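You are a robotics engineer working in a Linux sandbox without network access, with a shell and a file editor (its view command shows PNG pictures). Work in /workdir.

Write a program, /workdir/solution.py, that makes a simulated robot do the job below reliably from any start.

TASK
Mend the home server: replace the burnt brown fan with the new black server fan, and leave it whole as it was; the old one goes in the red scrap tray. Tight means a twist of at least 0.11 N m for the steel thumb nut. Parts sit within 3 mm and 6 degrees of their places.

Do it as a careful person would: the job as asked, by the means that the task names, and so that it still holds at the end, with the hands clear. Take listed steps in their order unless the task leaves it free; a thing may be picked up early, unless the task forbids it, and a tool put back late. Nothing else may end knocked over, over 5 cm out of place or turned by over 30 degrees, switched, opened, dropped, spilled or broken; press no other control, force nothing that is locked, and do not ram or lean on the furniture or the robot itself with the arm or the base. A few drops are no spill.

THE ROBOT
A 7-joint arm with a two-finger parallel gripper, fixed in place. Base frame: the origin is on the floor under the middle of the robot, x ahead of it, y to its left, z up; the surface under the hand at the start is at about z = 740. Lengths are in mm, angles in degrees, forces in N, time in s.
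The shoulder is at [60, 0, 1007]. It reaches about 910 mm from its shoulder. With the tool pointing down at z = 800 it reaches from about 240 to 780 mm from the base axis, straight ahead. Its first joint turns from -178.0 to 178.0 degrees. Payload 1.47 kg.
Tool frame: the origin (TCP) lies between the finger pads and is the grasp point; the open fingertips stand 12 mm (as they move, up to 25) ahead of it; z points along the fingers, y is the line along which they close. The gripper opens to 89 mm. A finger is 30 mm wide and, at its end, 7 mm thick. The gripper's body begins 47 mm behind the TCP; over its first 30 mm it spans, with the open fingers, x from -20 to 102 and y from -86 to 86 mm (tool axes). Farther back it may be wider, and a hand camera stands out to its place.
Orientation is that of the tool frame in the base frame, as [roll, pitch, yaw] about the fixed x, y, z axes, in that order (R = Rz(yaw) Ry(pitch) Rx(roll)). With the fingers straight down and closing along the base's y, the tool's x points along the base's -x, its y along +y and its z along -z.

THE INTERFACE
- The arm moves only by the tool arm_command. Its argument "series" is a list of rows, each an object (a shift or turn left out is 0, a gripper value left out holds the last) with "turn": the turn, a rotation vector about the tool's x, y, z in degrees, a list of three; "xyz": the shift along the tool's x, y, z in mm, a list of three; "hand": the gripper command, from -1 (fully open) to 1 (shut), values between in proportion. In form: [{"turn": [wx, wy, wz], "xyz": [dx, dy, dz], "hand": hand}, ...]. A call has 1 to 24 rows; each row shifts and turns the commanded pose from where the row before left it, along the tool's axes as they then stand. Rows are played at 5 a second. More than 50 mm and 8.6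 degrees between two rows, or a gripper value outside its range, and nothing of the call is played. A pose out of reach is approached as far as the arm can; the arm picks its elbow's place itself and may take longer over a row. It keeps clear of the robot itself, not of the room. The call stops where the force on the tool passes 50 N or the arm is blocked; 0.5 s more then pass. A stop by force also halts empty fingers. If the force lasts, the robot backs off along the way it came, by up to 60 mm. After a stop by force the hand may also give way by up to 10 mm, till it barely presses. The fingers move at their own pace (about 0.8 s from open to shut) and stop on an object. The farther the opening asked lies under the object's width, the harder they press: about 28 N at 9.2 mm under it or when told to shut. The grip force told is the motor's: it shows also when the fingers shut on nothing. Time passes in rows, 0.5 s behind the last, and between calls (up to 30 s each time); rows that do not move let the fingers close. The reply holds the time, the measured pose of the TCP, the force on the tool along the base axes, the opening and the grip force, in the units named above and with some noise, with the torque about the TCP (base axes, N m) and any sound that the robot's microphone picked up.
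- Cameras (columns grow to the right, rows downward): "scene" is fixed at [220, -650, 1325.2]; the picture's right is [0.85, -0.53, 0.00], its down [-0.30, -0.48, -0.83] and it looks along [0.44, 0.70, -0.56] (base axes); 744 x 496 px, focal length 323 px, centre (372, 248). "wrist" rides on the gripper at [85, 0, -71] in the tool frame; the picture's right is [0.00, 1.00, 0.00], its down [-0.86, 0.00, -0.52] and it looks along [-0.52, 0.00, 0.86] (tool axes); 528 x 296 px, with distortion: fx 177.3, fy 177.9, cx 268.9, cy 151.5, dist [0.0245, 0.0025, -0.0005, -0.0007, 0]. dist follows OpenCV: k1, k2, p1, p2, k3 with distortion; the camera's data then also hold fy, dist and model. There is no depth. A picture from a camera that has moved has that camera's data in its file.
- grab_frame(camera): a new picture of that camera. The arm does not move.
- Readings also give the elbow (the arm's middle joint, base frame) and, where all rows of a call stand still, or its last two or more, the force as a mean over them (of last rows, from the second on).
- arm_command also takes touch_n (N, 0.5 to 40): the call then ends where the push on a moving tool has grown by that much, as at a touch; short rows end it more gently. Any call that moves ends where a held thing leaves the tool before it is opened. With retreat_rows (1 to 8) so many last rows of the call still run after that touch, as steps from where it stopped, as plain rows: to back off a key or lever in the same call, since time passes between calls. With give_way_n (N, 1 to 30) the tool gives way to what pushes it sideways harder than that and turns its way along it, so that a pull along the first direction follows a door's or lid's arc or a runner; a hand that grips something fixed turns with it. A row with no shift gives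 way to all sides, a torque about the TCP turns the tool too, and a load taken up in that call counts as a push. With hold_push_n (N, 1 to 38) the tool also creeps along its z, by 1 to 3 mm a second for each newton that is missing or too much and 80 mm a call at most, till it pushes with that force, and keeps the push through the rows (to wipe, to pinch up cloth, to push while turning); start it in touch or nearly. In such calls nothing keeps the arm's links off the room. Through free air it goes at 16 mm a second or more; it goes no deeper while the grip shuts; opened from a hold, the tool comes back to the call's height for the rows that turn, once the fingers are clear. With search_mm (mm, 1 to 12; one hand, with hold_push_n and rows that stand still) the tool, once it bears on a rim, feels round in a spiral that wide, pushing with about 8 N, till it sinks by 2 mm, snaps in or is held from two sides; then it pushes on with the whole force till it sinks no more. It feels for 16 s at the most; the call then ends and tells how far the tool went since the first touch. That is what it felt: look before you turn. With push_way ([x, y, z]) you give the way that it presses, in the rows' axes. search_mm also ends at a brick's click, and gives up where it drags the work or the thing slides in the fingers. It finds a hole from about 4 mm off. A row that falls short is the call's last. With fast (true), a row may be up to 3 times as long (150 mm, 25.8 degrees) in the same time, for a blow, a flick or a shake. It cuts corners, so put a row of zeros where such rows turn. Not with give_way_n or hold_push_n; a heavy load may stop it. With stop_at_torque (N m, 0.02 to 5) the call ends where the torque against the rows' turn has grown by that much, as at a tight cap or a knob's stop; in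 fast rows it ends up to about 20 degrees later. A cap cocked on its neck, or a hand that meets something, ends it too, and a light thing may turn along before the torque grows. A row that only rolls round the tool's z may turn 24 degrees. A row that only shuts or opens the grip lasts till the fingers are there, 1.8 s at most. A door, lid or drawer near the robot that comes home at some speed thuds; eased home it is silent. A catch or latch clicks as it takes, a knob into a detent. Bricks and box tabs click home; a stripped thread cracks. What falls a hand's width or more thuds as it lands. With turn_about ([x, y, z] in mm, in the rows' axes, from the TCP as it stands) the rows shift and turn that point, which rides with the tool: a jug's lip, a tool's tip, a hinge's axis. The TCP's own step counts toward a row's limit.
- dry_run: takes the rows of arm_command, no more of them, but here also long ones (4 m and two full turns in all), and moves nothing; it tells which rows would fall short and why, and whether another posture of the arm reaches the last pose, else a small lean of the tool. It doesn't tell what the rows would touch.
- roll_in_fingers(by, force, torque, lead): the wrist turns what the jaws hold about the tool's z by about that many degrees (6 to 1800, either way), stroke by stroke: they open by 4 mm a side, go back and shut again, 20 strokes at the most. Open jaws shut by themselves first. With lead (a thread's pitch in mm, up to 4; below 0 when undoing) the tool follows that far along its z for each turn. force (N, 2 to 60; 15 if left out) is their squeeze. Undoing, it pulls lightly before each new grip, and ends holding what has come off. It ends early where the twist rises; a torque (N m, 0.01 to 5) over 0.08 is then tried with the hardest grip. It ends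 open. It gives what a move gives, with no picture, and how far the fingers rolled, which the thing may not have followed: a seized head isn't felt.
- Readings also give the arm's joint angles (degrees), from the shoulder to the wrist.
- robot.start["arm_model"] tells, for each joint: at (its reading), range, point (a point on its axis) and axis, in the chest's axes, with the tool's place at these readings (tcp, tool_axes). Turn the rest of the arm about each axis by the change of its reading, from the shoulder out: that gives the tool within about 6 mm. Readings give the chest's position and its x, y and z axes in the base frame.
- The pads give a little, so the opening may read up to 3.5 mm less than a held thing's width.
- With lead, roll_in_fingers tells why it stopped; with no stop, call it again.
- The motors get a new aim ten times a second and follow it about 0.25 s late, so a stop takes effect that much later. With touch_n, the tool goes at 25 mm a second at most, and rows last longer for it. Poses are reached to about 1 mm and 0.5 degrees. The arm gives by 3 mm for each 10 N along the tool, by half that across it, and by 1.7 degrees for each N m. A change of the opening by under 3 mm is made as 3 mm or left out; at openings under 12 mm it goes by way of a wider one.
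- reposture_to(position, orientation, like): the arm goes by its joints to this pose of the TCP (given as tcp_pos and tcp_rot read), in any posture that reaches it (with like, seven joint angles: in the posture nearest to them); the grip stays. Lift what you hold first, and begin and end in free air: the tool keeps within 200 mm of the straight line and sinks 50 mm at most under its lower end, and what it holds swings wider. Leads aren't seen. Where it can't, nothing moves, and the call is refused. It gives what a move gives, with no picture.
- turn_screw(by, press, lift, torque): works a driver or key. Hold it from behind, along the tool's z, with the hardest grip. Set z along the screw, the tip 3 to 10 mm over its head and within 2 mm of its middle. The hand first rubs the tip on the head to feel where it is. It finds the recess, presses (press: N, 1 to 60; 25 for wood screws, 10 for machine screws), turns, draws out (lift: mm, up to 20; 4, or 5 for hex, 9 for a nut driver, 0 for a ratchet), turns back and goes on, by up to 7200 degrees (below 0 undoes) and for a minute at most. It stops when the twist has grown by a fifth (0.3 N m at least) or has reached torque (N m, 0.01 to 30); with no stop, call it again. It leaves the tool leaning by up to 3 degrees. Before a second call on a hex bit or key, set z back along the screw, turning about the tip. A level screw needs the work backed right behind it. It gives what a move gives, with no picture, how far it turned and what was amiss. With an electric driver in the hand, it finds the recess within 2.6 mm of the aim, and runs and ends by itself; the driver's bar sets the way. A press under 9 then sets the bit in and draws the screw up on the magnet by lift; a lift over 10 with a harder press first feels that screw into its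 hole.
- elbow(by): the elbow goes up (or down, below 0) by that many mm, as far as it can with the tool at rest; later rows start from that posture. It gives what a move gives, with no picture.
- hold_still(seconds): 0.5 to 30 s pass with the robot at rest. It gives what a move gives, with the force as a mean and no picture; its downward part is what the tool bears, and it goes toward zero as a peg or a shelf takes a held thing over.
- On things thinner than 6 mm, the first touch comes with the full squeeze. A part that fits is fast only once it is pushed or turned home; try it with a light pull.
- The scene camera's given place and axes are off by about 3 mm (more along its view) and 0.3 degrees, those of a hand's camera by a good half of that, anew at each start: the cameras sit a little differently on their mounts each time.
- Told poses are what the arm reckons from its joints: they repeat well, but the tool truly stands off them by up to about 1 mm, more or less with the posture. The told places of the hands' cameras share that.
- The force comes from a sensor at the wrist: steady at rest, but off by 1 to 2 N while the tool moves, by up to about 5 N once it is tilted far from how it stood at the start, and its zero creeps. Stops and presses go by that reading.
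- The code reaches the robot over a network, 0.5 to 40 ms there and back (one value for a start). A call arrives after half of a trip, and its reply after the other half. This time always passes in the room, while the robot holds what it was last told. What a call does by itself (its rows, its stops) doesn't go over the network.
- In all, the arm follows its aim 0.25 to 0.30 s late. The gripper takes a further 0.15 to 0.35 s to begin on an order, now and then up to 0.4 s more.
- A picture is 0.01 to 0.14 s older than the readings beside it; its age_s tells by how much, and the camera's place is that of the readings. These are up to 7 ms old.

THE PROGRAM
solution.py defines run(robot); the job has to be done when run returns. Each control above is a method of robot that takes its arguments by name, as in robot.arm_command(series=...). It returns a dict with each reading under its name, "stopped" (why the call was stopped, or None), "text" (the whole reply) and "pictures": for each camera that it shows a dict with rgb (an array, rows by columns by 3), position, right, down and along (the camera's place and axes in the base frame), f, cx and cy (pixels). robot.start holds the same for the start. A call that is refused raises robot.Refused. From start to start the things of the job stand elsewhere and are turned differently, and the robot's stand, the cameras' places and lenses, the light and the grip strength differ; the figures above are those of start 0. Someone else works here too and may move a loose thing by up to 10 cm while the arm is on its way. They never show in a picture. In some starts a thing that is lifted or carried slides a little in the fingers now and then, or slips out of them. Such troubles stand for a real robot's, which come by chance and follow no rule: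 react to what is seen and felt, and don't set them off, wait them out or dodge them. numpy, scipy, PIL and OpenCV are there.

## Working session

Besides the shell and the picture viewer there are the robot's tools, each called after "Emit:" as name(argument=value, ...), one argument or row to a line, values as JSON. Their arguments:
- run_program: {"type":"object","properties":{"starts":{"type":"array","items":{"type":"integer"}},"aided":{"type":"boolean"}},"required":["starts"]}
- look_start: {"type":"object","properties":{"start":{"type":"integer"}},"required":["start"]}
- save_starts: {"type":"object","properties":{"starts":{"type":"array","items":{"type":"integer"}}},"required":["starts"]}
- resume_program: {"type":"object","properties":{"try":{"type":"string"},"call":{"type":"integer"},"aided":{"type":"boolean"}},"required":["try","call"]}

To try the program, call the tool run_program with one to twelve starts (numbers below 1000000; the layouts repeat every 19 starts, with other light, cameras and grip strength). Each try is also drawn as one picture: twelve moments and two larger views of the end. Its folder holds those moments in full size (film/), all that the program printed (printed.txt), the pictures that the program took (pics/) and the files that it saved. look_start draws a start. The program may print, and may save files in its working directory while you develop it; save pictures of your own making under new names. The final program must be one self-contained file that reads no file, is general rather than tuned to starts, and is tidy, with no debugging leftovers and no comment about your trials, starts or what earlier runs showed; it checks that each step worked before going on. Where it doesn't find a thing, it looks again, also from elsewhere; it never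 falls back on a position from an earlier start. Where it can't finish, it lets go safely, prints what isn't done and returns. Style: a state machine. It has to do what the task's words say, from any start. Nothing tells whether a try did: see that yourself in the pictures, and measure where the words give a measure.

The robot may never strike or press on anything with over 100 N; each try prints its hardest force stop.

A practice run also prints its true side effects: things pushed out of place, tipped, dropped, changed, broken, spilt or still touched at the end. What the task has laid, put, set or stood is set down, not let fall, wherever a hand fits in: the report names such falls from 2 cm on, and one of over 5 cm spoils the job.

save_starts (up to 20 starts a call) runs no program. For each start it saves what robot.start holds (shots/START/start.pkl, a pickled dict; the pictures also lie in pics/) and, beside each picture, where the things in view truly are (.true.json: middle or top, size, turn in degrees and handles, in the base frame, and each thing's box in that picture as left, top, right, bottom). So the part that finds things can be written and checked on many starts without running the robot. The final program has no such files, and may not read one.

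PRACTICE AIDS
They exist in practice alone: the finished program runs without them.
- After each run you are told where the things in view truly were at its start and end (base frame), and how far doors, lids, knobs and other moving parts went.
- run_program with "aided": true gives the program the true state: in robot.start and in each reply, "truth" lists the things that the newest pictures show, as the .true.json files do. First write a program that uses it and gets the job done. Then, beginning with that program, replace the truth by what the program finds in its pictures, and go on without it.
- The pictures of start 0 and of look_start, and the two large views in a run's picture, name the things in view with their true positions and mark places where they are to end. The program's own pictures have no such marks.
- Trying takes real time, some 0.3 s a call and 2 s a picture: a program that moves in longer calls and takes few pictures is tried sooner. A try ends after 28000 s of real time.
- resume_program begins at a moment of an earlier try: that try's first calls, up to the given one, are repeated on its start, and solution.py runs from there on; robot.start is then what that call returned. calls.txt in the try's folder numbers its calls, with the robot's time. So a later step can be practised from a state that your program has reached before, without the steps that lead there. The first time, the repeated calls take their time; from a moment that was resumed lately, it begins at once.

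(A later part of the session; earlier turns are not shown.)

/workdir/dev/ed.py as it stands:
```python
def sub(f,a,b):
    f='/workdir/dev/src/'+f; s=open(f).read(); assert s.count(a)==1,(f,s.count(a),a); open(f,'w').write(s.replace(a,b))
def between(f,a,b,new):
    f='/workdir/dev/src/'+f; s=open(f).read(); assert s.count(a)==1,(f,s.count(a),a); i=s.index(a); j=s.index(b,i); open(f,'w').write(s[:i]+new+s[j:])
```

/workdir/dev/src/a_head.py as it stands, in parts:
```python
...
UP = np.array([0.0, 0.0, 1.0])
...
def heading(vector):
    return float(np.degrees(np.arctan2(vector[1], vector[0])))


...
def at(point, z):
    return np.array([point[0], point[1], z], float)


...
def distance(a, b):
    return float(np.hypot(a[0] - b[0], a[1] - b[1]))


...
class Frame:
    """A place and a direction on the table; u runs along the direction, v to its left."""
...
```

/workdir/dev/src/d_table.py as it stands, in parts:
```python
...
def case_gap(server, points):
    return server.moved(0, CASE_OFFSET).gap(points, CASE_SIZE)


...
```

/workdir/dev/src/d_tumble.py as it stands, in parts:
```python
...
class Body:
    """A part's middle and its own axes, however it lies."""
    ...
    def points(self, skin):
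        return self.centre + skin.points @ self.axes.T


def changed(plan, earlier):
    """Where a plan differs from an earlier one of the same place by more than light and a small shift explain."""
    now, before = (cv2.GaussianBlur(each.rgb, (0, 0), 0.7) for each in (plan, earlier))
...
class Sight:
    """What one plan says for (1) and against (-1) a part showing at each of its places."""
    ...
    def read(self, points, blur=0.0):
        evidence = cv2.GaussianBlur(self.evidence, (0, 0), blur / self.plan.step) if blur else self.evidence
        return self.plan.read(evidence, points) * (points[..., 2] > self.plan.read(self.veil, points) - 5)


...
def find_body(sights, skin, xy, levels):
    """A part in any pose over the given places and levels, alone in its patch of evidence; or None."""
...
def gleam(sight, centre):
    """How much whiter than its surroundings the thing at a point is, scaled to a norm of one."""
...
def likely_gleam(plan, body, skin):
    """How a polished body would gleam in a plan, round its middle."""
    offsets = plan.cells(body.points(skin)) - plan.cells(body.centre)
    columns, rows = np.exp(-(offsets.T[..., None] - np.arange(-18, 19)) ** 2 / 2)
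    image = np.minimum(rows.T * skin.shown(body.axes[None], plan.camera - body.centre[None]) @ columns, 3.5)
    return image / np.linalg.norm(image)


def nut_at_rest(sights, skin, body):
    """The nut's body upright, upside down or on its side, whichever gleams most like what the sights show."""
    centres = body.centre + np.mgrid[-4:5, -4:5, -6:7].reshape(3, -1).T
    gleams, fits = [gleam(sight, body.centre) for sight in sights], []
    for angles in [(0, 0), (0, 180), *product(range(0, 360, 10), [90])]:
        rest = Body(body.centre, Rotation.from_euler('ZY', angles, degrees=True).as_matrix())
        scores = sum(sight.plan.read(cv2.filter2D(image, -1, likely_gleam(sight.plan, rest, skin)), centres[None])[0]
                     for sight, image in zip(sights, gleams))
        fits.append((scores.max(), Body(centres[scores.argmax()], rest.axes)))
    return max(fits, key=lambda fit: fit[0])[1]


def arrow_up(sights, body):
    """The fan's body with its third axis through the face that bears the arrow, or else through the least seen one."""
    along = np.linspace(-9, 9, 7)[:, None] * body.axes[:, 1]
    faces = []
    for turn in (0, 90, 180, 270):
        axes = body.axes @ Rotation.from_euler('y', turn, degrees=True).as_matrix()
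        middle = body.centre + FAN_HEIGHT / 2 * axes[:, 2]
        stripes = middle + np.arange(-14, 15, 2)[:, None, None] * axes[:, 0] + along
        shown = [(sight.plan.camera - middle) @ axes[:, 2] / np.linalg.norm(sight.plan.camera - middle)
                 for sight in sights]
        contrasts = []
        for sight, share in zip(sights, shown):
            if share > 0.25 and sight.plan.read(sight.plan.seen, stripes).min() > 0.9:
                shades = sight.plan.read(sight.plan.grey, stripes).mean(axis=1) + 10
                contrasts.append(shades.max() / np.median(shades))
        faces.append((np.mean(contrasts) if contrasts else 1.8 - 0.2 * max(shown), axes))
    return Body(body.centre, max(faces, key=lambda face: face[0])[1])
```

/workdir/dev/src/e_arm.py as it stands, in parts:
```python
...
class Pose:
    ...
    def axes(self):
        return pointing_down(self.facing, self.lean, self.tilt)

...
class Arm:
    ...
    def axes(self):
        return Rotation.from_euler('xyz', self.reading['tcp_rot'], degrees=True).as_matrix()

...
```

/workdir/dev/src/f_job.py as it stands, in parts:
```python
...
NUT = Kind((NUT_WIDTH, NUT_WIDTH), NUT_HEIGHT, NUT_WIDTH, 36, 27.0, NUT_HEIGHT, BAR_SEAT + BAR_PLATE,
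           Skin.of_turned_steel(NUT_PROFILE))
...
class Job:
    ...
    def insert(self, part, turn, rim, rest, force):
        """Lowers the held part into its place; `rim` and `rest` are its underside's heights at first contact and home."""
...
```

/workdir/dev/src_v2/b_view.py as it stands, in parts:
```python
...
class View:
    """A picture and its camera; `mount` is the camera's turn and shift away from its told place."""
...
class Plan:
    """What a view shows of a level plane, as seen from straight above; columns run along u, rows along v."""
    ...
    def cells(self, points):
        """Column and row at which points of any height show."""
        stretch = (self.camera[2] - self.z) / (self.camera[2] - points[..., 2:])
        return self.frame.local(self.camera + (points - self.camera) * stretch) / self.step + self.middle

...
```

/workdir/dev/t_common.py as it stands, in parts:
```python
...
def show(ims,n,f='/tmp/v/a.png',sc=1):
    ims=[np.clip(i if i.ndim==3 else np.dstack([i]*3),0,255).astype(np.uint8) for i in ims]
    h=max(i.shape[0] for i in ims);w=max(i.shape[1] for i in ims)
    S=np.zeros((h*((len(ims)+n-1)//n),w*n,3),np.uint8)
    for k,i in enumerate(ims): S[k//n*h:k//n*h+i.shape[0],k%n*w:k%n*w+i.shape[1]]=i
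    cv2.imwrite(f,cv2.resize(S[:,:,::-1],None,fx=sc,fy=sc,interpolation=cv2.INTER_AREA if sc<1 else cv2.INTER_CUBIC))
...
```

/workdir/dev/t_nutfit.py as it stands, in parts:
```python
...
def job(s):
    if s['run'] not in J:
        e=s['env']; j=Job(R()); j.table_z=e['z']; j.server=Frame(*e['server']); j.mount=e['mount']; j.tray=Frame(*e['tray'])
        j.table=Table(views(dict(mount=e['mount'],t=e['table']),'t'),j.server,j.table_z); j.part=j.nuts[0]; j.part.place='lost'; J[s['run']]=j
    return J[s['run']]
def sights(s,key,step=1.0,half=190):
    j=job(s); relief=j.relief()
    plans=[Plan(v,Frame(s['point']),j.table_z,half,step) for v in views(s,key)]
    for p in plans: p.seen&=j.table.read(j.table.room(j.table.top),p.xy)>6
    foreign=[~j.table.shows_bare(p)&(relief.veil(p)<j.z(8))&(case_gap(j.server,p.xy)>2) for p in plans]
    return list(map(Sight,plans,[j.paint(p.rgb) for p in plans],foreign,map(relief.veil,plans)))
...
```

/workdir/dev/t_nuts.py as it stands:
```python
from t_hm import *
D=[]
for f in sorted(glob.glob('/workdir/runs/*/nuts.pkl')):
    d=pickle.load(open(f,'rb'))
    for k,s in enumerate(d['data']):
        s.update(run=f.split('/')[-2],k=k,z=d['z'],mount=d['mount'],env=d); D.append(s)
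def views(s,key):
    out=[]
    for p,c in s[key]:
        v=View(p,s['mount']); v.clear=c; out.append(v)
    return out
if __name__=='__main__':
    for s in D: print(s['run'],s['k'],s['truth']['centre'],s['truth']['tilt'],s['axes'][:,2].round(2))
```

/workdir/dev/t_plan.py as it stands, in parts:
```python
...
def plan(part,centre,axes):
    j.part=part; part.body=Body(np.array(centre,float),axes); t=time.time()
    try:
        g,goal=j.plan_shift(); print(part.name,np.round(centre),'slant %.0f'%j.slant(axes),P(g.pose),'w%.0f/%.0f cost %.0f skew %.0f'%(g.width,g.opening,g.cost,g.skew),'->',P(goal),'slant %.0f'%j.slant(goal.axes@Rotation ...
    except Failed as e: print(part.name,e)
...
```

```bash
cd /workdir; cat dev/ed.py; cat dev/build.sh; cat dev/shim.py; cat dev/t_nutfit.py; ls runs* tries* 2>/dev/null | tail -15; ls
```

```text
def sub(f,a,b):
    f='/workdir/dev/src/'+f; s=open(f).read(); assert s.count(a)==1,(f,s.count(a),a); open(f,'w').write(s.replace(a,b))
def between(f,a,b,new):
    f='/workdir/dev/src/'+f; s=open(f).read(); assert s.count(a)==1,(f,s.count(a),a); i=s.index(a); j=s.index(b,i); open(f,'w').write(s[:i]+new+s[j:])
#!/bin/sh
cd /workdir/dev
if [ "$1" = final ]; then cat src/*.py > ../solution.py; else cat src/*.py shim.py > ../solution.py; fi
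python -m py_compile ../solution.py && wc -l ../solution.py


# ======== development logging (not part of the final program) ========
import pickle as _pk, traceback as _tb, time as _time
_SKIP = ('time_s', 'tcp_pos', 'tcp_rot', 'force', 'wrist_torque', 'grip_width', 'finger_force', 'joint angles', 'elbow',
         'chest position', 'chest axes', 'mean force', 'truth', "joints allow a turn about the tool's z of")
_DROP = {'*': 0.6, 'bar': 0.25, 'burnt fan': 0.3}; _SEED = 0
class _Log:
    def __init__(s, r):
        s._r = r; s.start = r.start; s.Refused = r.Refused; s.n = 0; s.f = open('log.txt', 'w'); s.truth = {}; s.t = 0; s.recent = []; s.now = []
    def last_truth(s, part):
        key = {'burnt fan': 'burnt', 'new fan': 'black', 'bar': 'blue fan bar'}.get(part.name, 'thumb nut')
        return [(t['centre'], t['yaw'], t['tilt']) for t in s.now if key in t['name'] and 'centre' in t]
    def w(s, *a):
        print(*a, file=s.f, flush=True)
    def __getattr__(s, name):
        def call(**kw):
            s.n += 1
            l = getattr(s._r, name)(**kw)
            if name == 'grab_frame':
                out = []; s.recent = s.recent[-3:] + [l.get('truth') or []]; s.now = list({(t['name'], tuple(t.get('centre', ()))): t for x in s.recent for t in x}.values())
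                for t in l.get('truth') or []:
                    if 'centre' in t and 'leaf' not in t['name']:
                        v = (tuple(t['centre']), t['yaw'], t['tilt'])
                        if v not in s.truth.setdefault(t['name'], [])[-(3 if 'black' in t['name'] else 2 if 'nut' in t['name'] else 1):]:
                            s.truth[t['name']].append(v); out.append('%s %s y%s t%s' % (t['name'], [int(x) for x in v[0]], v[1], v[2]))
                s.w(s.n, 'PIC', ' ; '.join(out))
            else:
                s.t = l['time_s']
                extra = [x for x in l['text'].split('\n') if x.split(':')[0] not in _SKIP]
                s.w(s.n, name[:4], len(kw.get('series', ())), {k: v for k, v in kw.items() if k not in ('series', 'position', 'like', 'orientation')} or '',
                    't', l['time_s'], l['tcp_pos'], l['tcp_rot'], 'F', l['force'], 'T', l['wrist_torque'][2], 'w', l['grip_width'], l['finger_force'],
                    'J', [round(x) for x in l['joint angles'][2:3] + l['joint angles'][4:]], 'e', (np.array(l['tcp_pos']) - s.job.arm.aim).round(1).tolist(), ' / '.join(extra)[:260])
            return l
        return call
def _fmt(x):
    if isinstance(x, Frame): return 'F(%.1f,%.1f,%.2f)' % (*x.origin, x.yaw)
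    if isinstance(x, Pose): return 'P(%.1f,%.1f,%.1f,f%.1f,l%.0f,t%.0f)' % (*x.point, x.z, x.facing, x.lean, x.tilt)
    if isinstance(x, Body): return 'B(%.1f,%.1f,%.1f tilt%.0f x%s z%s)' % (*x.centre, np.degrees(np.arccos(np.clip(x.axes[2, 2], -1, 1))), x.axes[:, 0].round(2).tolist(), x.axes[:, 2].round(2).tolist())
    if isinstance(x, np.ndarray): return str(x.round(2).tolist())
    if isinstance(x, (tuple, list)): return '(' + ','.join(map(_fmt, x)) + ')'
    if isinstance(x, float): return '%.2f' % x
    if isinstance(x, Part): return x.name
    return getattr(x, '__name__', None) or (str(x) if isinstance(x, (int, str, bool, type(None))) else type(x).__name__)
def run(robot):
    r = _Log(robot); g = globals()
    def traced(f, name):
        def t(*a, **k):
            try:
                v = f(*a, **k)
            except Exception as e:
                r.w('  !', name, type(e).__name__, e); raise
            r.w('  >', name, '=', _fmt(v)); return v
        t.__name__ = name
        return t
    def state(f, name):
        def t(self):
            r.w('== %s %s call %d t %s' % (name, self.part and self.part.name, r.n, r.t))
            if name not in ('choose',):
                d = {k: v for k, v in self.__dict__.items() if k in ('mount', 'table_z', 'server', 'tray', 'air')}
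                r.w('   ', {k: _fmt(v) for k, v in d.items() if k != 'mount' or name == 'undo_nut'})
            return f(self)
        t.__name__ = name
        return t
    for n in ('find_nut', 'find_fan', 'find_bar', 'find_tray', 'find_clamped_bars', 'calibrate'): g[n] = traced(g[n], n)
    Likeness.best = traced(Likeness.best, 'like')
    for n in ('offset_in_hand', 'clear_parking', 'grasp_for', 'tray_pose', 'touch_top', 'comes_free', 'spot'):
        if hasattr(Job, n): setattr(Job, n, traced(getattr(Job, n), n))
    for n in ('find_server', 'calibrate', 'recover', 'park', 'fetch', 'undo_nut', 'lift_bar', 'pull_fan', 'scrap_fan', 'fit_fan', 'fit_bar', 'fit_nut', 'tighten_nut', 'inspect', 'give_up', 'memorise', 'search_nearby', 'search_server', 'search_table', 'shift', 'unwind'):
        setattr(Job, n, state(getattr(Job, n), n))
    _fb, _lr, _sd = find_body, Job.lower_round, Job.set_down
    def fb(sights, skin, xy, levels):
        b = _fb(sights, skin, xy, levels)
        q = b and [float(e / a) for e, a in [agreement(sights, skin, b.centre[None], b.axes[None])]]
        r.w('  > find_body =', _fmt(b), q, 'true', r.last_truth(r.job.part))
        ims = []
        for s in sights:
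            a = np.clip(s.plan.rgb, 0, 255).astype(np.uint8).copy(); e = np.dstack([(s.evidence * 127 + 128).astype(np.uint8)] * 3).copy()
            if b:
                c = s.plan.cells(b.points(skin)); h = cv2.convexHull(np.round(c).astype(np.int32))
                cv2.polylines(e, [h], True, (255, 0, 0)); m = np.clip(np.round(c.mean(0)).astype(int), 0, None); k = 70 if skin is not BAR.skin else 130
                a, e = (np.pad(i, ((k, 2 * k + 200), (k, 2 * k + 200), (0, 0)))[m[1]:m[1] + 2 * k, m[0]:m[0] + 2 * k] for i in (a, e))
            ims.append(np.vstack([a, e]))
        cv2.imwrite('fit_%03d.png' % r.n, np.hstack(ims)[:, :, ::-1])
        with open('fit_%03d.pkl' % r.n, 'wb') as f:
            _pk.dump(dict(part=r.job.part.name, xy=xy, levels=levels, truth=r.last_truth(r.job.part), views=[(v.picture, v.clear) for v in r.views[-4:]], mount=r.job.mount,
                          sights=[dict(origin=s.plan.frame.origin, yaw=s.plan.frame.yaw, z=s.plan.z, middle=s.plan.middle, evidence=s.evidence.astype(np.float16), veil=s.veil.astype(np.int16)) for s in sights]), f)
        return b
    g['find_body'] = fb
    g['nut_at_rest'] = traced(nut_at_rest, 'find_body nut_at_rest')
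    _sn = Job.snap; r.views = []
    def sn(self):
        v = _sn(self); r.views = r.views[-3:] + [v]; return v
    Job.snap = sn
    Job.lower_round = lambda self, pose, opening, **k: (r.w('  > lower_round', _fmt(pose), round(opening, 1)), _lr(self, pose, opening, **k))[1]
    Job.set_down = lambda self, pose, **k: (r.w('  > set_down', _fmt(pose)), _sd(self, pose, **k))[1]
    rng = np.random.default_rng(int(np.asarray(robot.start['pictures']['wrist']['rgb']).sum()) + _SEED)
    plan = {'k': None, 'done': set()}
    _nh, _pl = Job.now_holds, Arm.play
    def nh(self, hold, tries_left=0, **k):
        key = (self.part.name, tries_left > 0); plan['k'] = None
        if key not in plan['done'] and hold == self.part.kind.hold:
            plan['done'].add(key)
            if rng.random() < _DROP.get(self.part.name, _DROP['*']):
                plan['k'] = int(rng.integers(1, 26 if tries_left else 14)) if rng.random() < 0.5 else int(rng.integers(3, 6))
        return _nh(self, hold, tries_left, **k)
    def pl(self, way, opening=None, **limits):
        if self.holding and plan['k'] is not None and not limits and opening is None:
            if plan['k'] > len(way):
                plan['k'] -= len(way)
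            else:
                k, plan['k'] = plan['k'], None
                _pl(self, way[:k]); self.holding = False
                p, ax = self.aim, self.aim_axes; rows = [(p, ax)]; angle = 0
                if p[2] > r.job.z(70) and rng.random() < 0.8:
                    angle = rng.uniform(20, 52 if p[2] > r.job.z(110) else 32); d = self.bearing(p) + rng.uniform(60, 100) * rng.choice((-1, 1)); axis = -at(towards(d + 90), 0)
                    if r.job.part.kind is BAR:
                        axis = ax[:, 0] * np.sign(axis @ ax[:, 0])
                    rows = [(p, Rotation.from_rotvec(axis * angle * i / 7, degrees=True).as_matrix() @ ax) for i in range(1, 8)]
                    _pl(self, rows)
                r.w('INJECT', r.job.part.name, p.round(), 'tilt', round(angle))
                _pl(self, rows[-1:], 70); _pl(self, rows[::-1] + [(p, ax)], 0)
                raise Dropped
        return _pl(self, way, opening, **limits)
    Job.now_holds, Arm.play = nh, pl
    _print = print
    def p(*a, **k):
        if 'file' in k: return _print(*a, **k)
        _print('[%d]' % r.n, *a); r.w('PRINT', *a)
    g['print'] = p
    r.job = Job(r)
    if '_experiment' in g: _experiment(r, rng)
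    try:
        r.job.run()
    except Exception:
        _print(_tb.format_exc()[-900:]); r.w(_tb.format_exc())
    _print('calls', r.n, 't', r.t)
from t_nuts import *
import time
class R:
    Refused=KeyError
    start=pickle.load(open('/workdir/shots/13/start.pkl','rb'))
J={}
def job(s):
    if s['run'] not in J:
        e=s['env']; j=Job(R()); j.table_z=e['z']; j.server=Frame(*e['server']); j.mount=e['mount']; j.tray=Frame(*e['tray'])
        j.table=Table(views(dict(mount=e['mount'],t=e['table']),'t'),j.server,j.table_z); j.part=j.nuts[0]; j.part.place='lost'; J[s['run']]=j
    return J[s['run']]
def sights(s,key,step=1.0,half=190):
    j=job(s); relief=j.relief()
    plans=[Plan(v,Frame(s['point']),j.table_z,half,step) for v in views(s,key)]
    for p in plans: p.seen&=j.table.read(j.table.room(j.table.top),p.xy)>6
    foreign=[~j.table.shows_bare(p)&(relief.veil(p)<j.z(8))&(case_gap(j.server,p.xy)>2) for p in plans]
    return list(map(Sight,plans,[j.paint(p.rgb) for p in plans],foreign,map(relief.veil,plans)))
if __name__=='__main__':
  ims=[]
  for i,s in enumerate(D):
    j=job(s); out=''
    for key in ('far','close'):
        S=sights(s,key); places=s['point']+np.mgrid[-60:61:4,-60:61:4].reshape(2,-1).T; t=time.time()
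        b=find_body(S,NUT.skin,places,[j.z(h) for h in range(7,30,5)])
        if b is None: out+=' | None'; continue
        e,a=agreement(S,NUT.skin,b.centre[None],b.axes[None])
        out+=' | %s tilt %3.0f dir %4.0f q%.2f'%((b.centre-s['truth']['centre']).round(1),np.degrees(np.arccos(b.axes[2,2])),heading(b.axes[:,2]),e[0]/a[0])
        if i in (0,2,5,14,1,6,7,16):
          for x in S:
            c=x.plan.cells(np.array(s['truth']['centre'])).round().astype(int); ims.append(cv2.resize((x.evidence[c[1]-20:c[1]+20,c[0]-20:c[0]+20]*127+128).astype(np.float32),(150,150),interpolation=cv2.INTER_NEAREST))
    print(i,s['truth']['tilt'],'pred dir %4.0f'%heading(s['axes'][:,2]),out)
  show(ims,7)
012_start2
012_start5
012_start9
013_start17
013_start2
013_start5
013_start9
014_start40
014_start44
014_start46
014_start51
014_start53
014_start55
014_start57
014_start60
__pycache__
dev
pics
runs
shots
solution.py
start0
summ.py
```

```bash
cd /workdir; cat /tmp/r2.py; cat dev/slips.py; cat dev/rec.py; cat dev/t_common.py
```

```text
import sys; sys.path.insert(0,'/workdir/dev')
from t_nutfit import *
def rep(b,c): return '%s tilt %3.0f dir %4.0f'%((b.centre-c).round(1),np.degrees(np.arccos(b.axes[2,2])),heading(b.axes[:,2]))
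for i,s in enumerate(D):
    j=job(s); S=sights(s,'far'); places=s['point']+np.mgrid[-112:113:4,-112:113:4].reshape(2,-1).T; t=time.time()
    places=places[(case_gap(j.server,places)>0)&j.table.read(j.table.top,places)]
    b=find_body(S,NUT.skin,places,[j.z(h) for h in range(7,30,5)]); t1=time.time()
    print(i,s['truth']['tilt'],b and rep(nut_at_rest(S,NUT.skin,b),s['truth']['centre']),'%.1f %.1f'%(t1-t,time.time()-t1))
for f in ('011_start42/fit_368','013_start2/fit_141','013_start2/fit_152','013_start2/fit_172'):
    d=pickle.load(open('/workdir/runs/%s.pkl'%f,'rb')); S=[]
    for (p,c),x in zip(d['views'],d['sights']):
        v=View(p,d['mount']); v.clear=c; P=Plan(v,Frame(x['origin'],x['yaw']),x['z'],x['middle'],1.0); z=np.zeros(P.grey.shape); s=Sight(P,z,z,x['veil'].astype(np.float32)); s.evidence=x['evidence'].astype(np.float32); S.append(s)
    b=find_body(S,NUT.skin,d['xy'],d['levels']); print(f,d['truth'][0],b and (rep(b,d['truth'][0][0]),rep(nut_at_rest(S,NUT.skin,b),d['truth'][0][0])))
import glob,re,numpy as np
for f in sorted(glob.glob('/workdir/runs/*/log.txt')):
    L=open(f).read().split('\n'); st=''; inj=0; held=None; ev=[]; lifts=0; prev=None; grip=None
    for l in L:
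        if l.startswith('=='): st=' '.join(l.split()[1:-4])
        if l.startswith('INJECT'): inj=1
        m=re.match(r'(\d+) (\w+) .* t ([\d.]+) (\[.*?\]) (\[.*?\]) .* w ([\d.]+) ([\d.]+)',l)
        if m:
            p=np.array(eval(m[4])); h=float(m[7])>5 and float(m[6])>7
            if h and not held: grip=(p,float(m[3]))
            held=h; prev=p
        if l.startswith('PRINT') and 'slipped' in l:
            if not inj: ev.append('SLIP %s d=%s dt=%.0f'%(st,(prev-grip[0]).round().astype(int).tolist(),0))
            inj=0
        if ' PIC ' in l and held and st.startswith(('park','fit','scrap')):
            for nm,c,y,t in re.findall(r'(\w+) \[(.*?)\] y([-\d.]+) t([\d.]+)',l):
                c=np.array(eval(c)); d=c-prev; exp={'fan':-25,'bar':-21.5,'nut':-20.5}.get(nm)
                if exp and np.hypot(*d[:2])<25 and abs(d[2])<50 and (abs(d[2]-exp)>2.5 or float(t)>2): ev.append('slide %s %s %.0f t%s'%(st,nm,d[2]-exp,t))
    print(f.split('/')[-2],list(dict.fromkeys(ev))[:5])
"""rec.py RUN [from to] : recovery summary, or every line between two calls"""
import sys,re
L=open('/workdir/runs/'+sys.argv[1]+'/log.txt').read().split('\n'); n=0; st=''
for l in L:
    m=re.match(r'(\d+) ',l)
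    if m: n=int(m[1])
    if len(sys.argv)>2:
        if int(sys.argv[2])<=n<=int(sys.argv[3]) and not l.startswith('    {'):
            l=re.sub(r' t [\d.]+ \[',' [',l); l=re.sub(r'; the commanded pose.*| \(the readings.*| J \[.*?\]| T [-\d.]+','',l); print(l[:230])
        continue
    if l.startswith('=='): st=l.split()[1]
    if l.startswith(('INJECT','PRINT','  > find_body','Traceback')) or st=='shift' and l.startswith(('  > lower','  > set_down')): print(n,st[:13],l.strip()[:230].replace('.0,',',').replace('.0]',']').replace('.0)',')'))
import glob,pickle,json,sys,os,numpy as np,cv2
import types
sol=types.ModuleType('sol'); sys.modules['sol']=sol
exec(''.join(open(f).read() for f in sorted(glob.glob('/workdir/dev/src/*.py'))),sol.__dict__)
from sol import *
def rm(r): return Rotation.from_euler('xyz',r,degrees=True).as_matrix()
def L(path,mount=np.zeros(6)):
    d=pickle.load(open('/workdir/runs/'+path+'.pkl','rb')); V=View(d['pic'],mount); V.hide_fingers(np.array(d['tcp_pos']),rm(d['tcp_rot']),d['w']); V.d=d; return V
def truth(V,name): return [t for t in V.d['truth'] if name in t['name'] and 'centre' in t]
def show(ims,n,f='/tmp/v/a.png',sc=1):
    ims=[np.clip(i if i.ndim==3 else np.dstack([i]*3),0,255).astype(np.uint8) for i in ims]
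    h=max(i.shape[0] for i in ims);w=max(i.shape[1] for i in ims)
    S=np.zeros((h*((len(ims)+n-1)//n),w*n,3),np.uint8)
    for k,i in enumerate(ims): S[k//n*h:k//n*h+i.shape[0],k%n*w:k%n*w+i.shape[1]]=i
    cv2.imwrite(f,cv2.resize(S[:,:,::-1],None,fx=sc,fy=sc,interpolation=cv2.INTER_AREA if sc<1 else cv2.INTER_CUBIC))
STS=(2,4,5,6,8,13,15,17)
np.set_printoptions(precision=2,suppress=True,linewidth=200)
```

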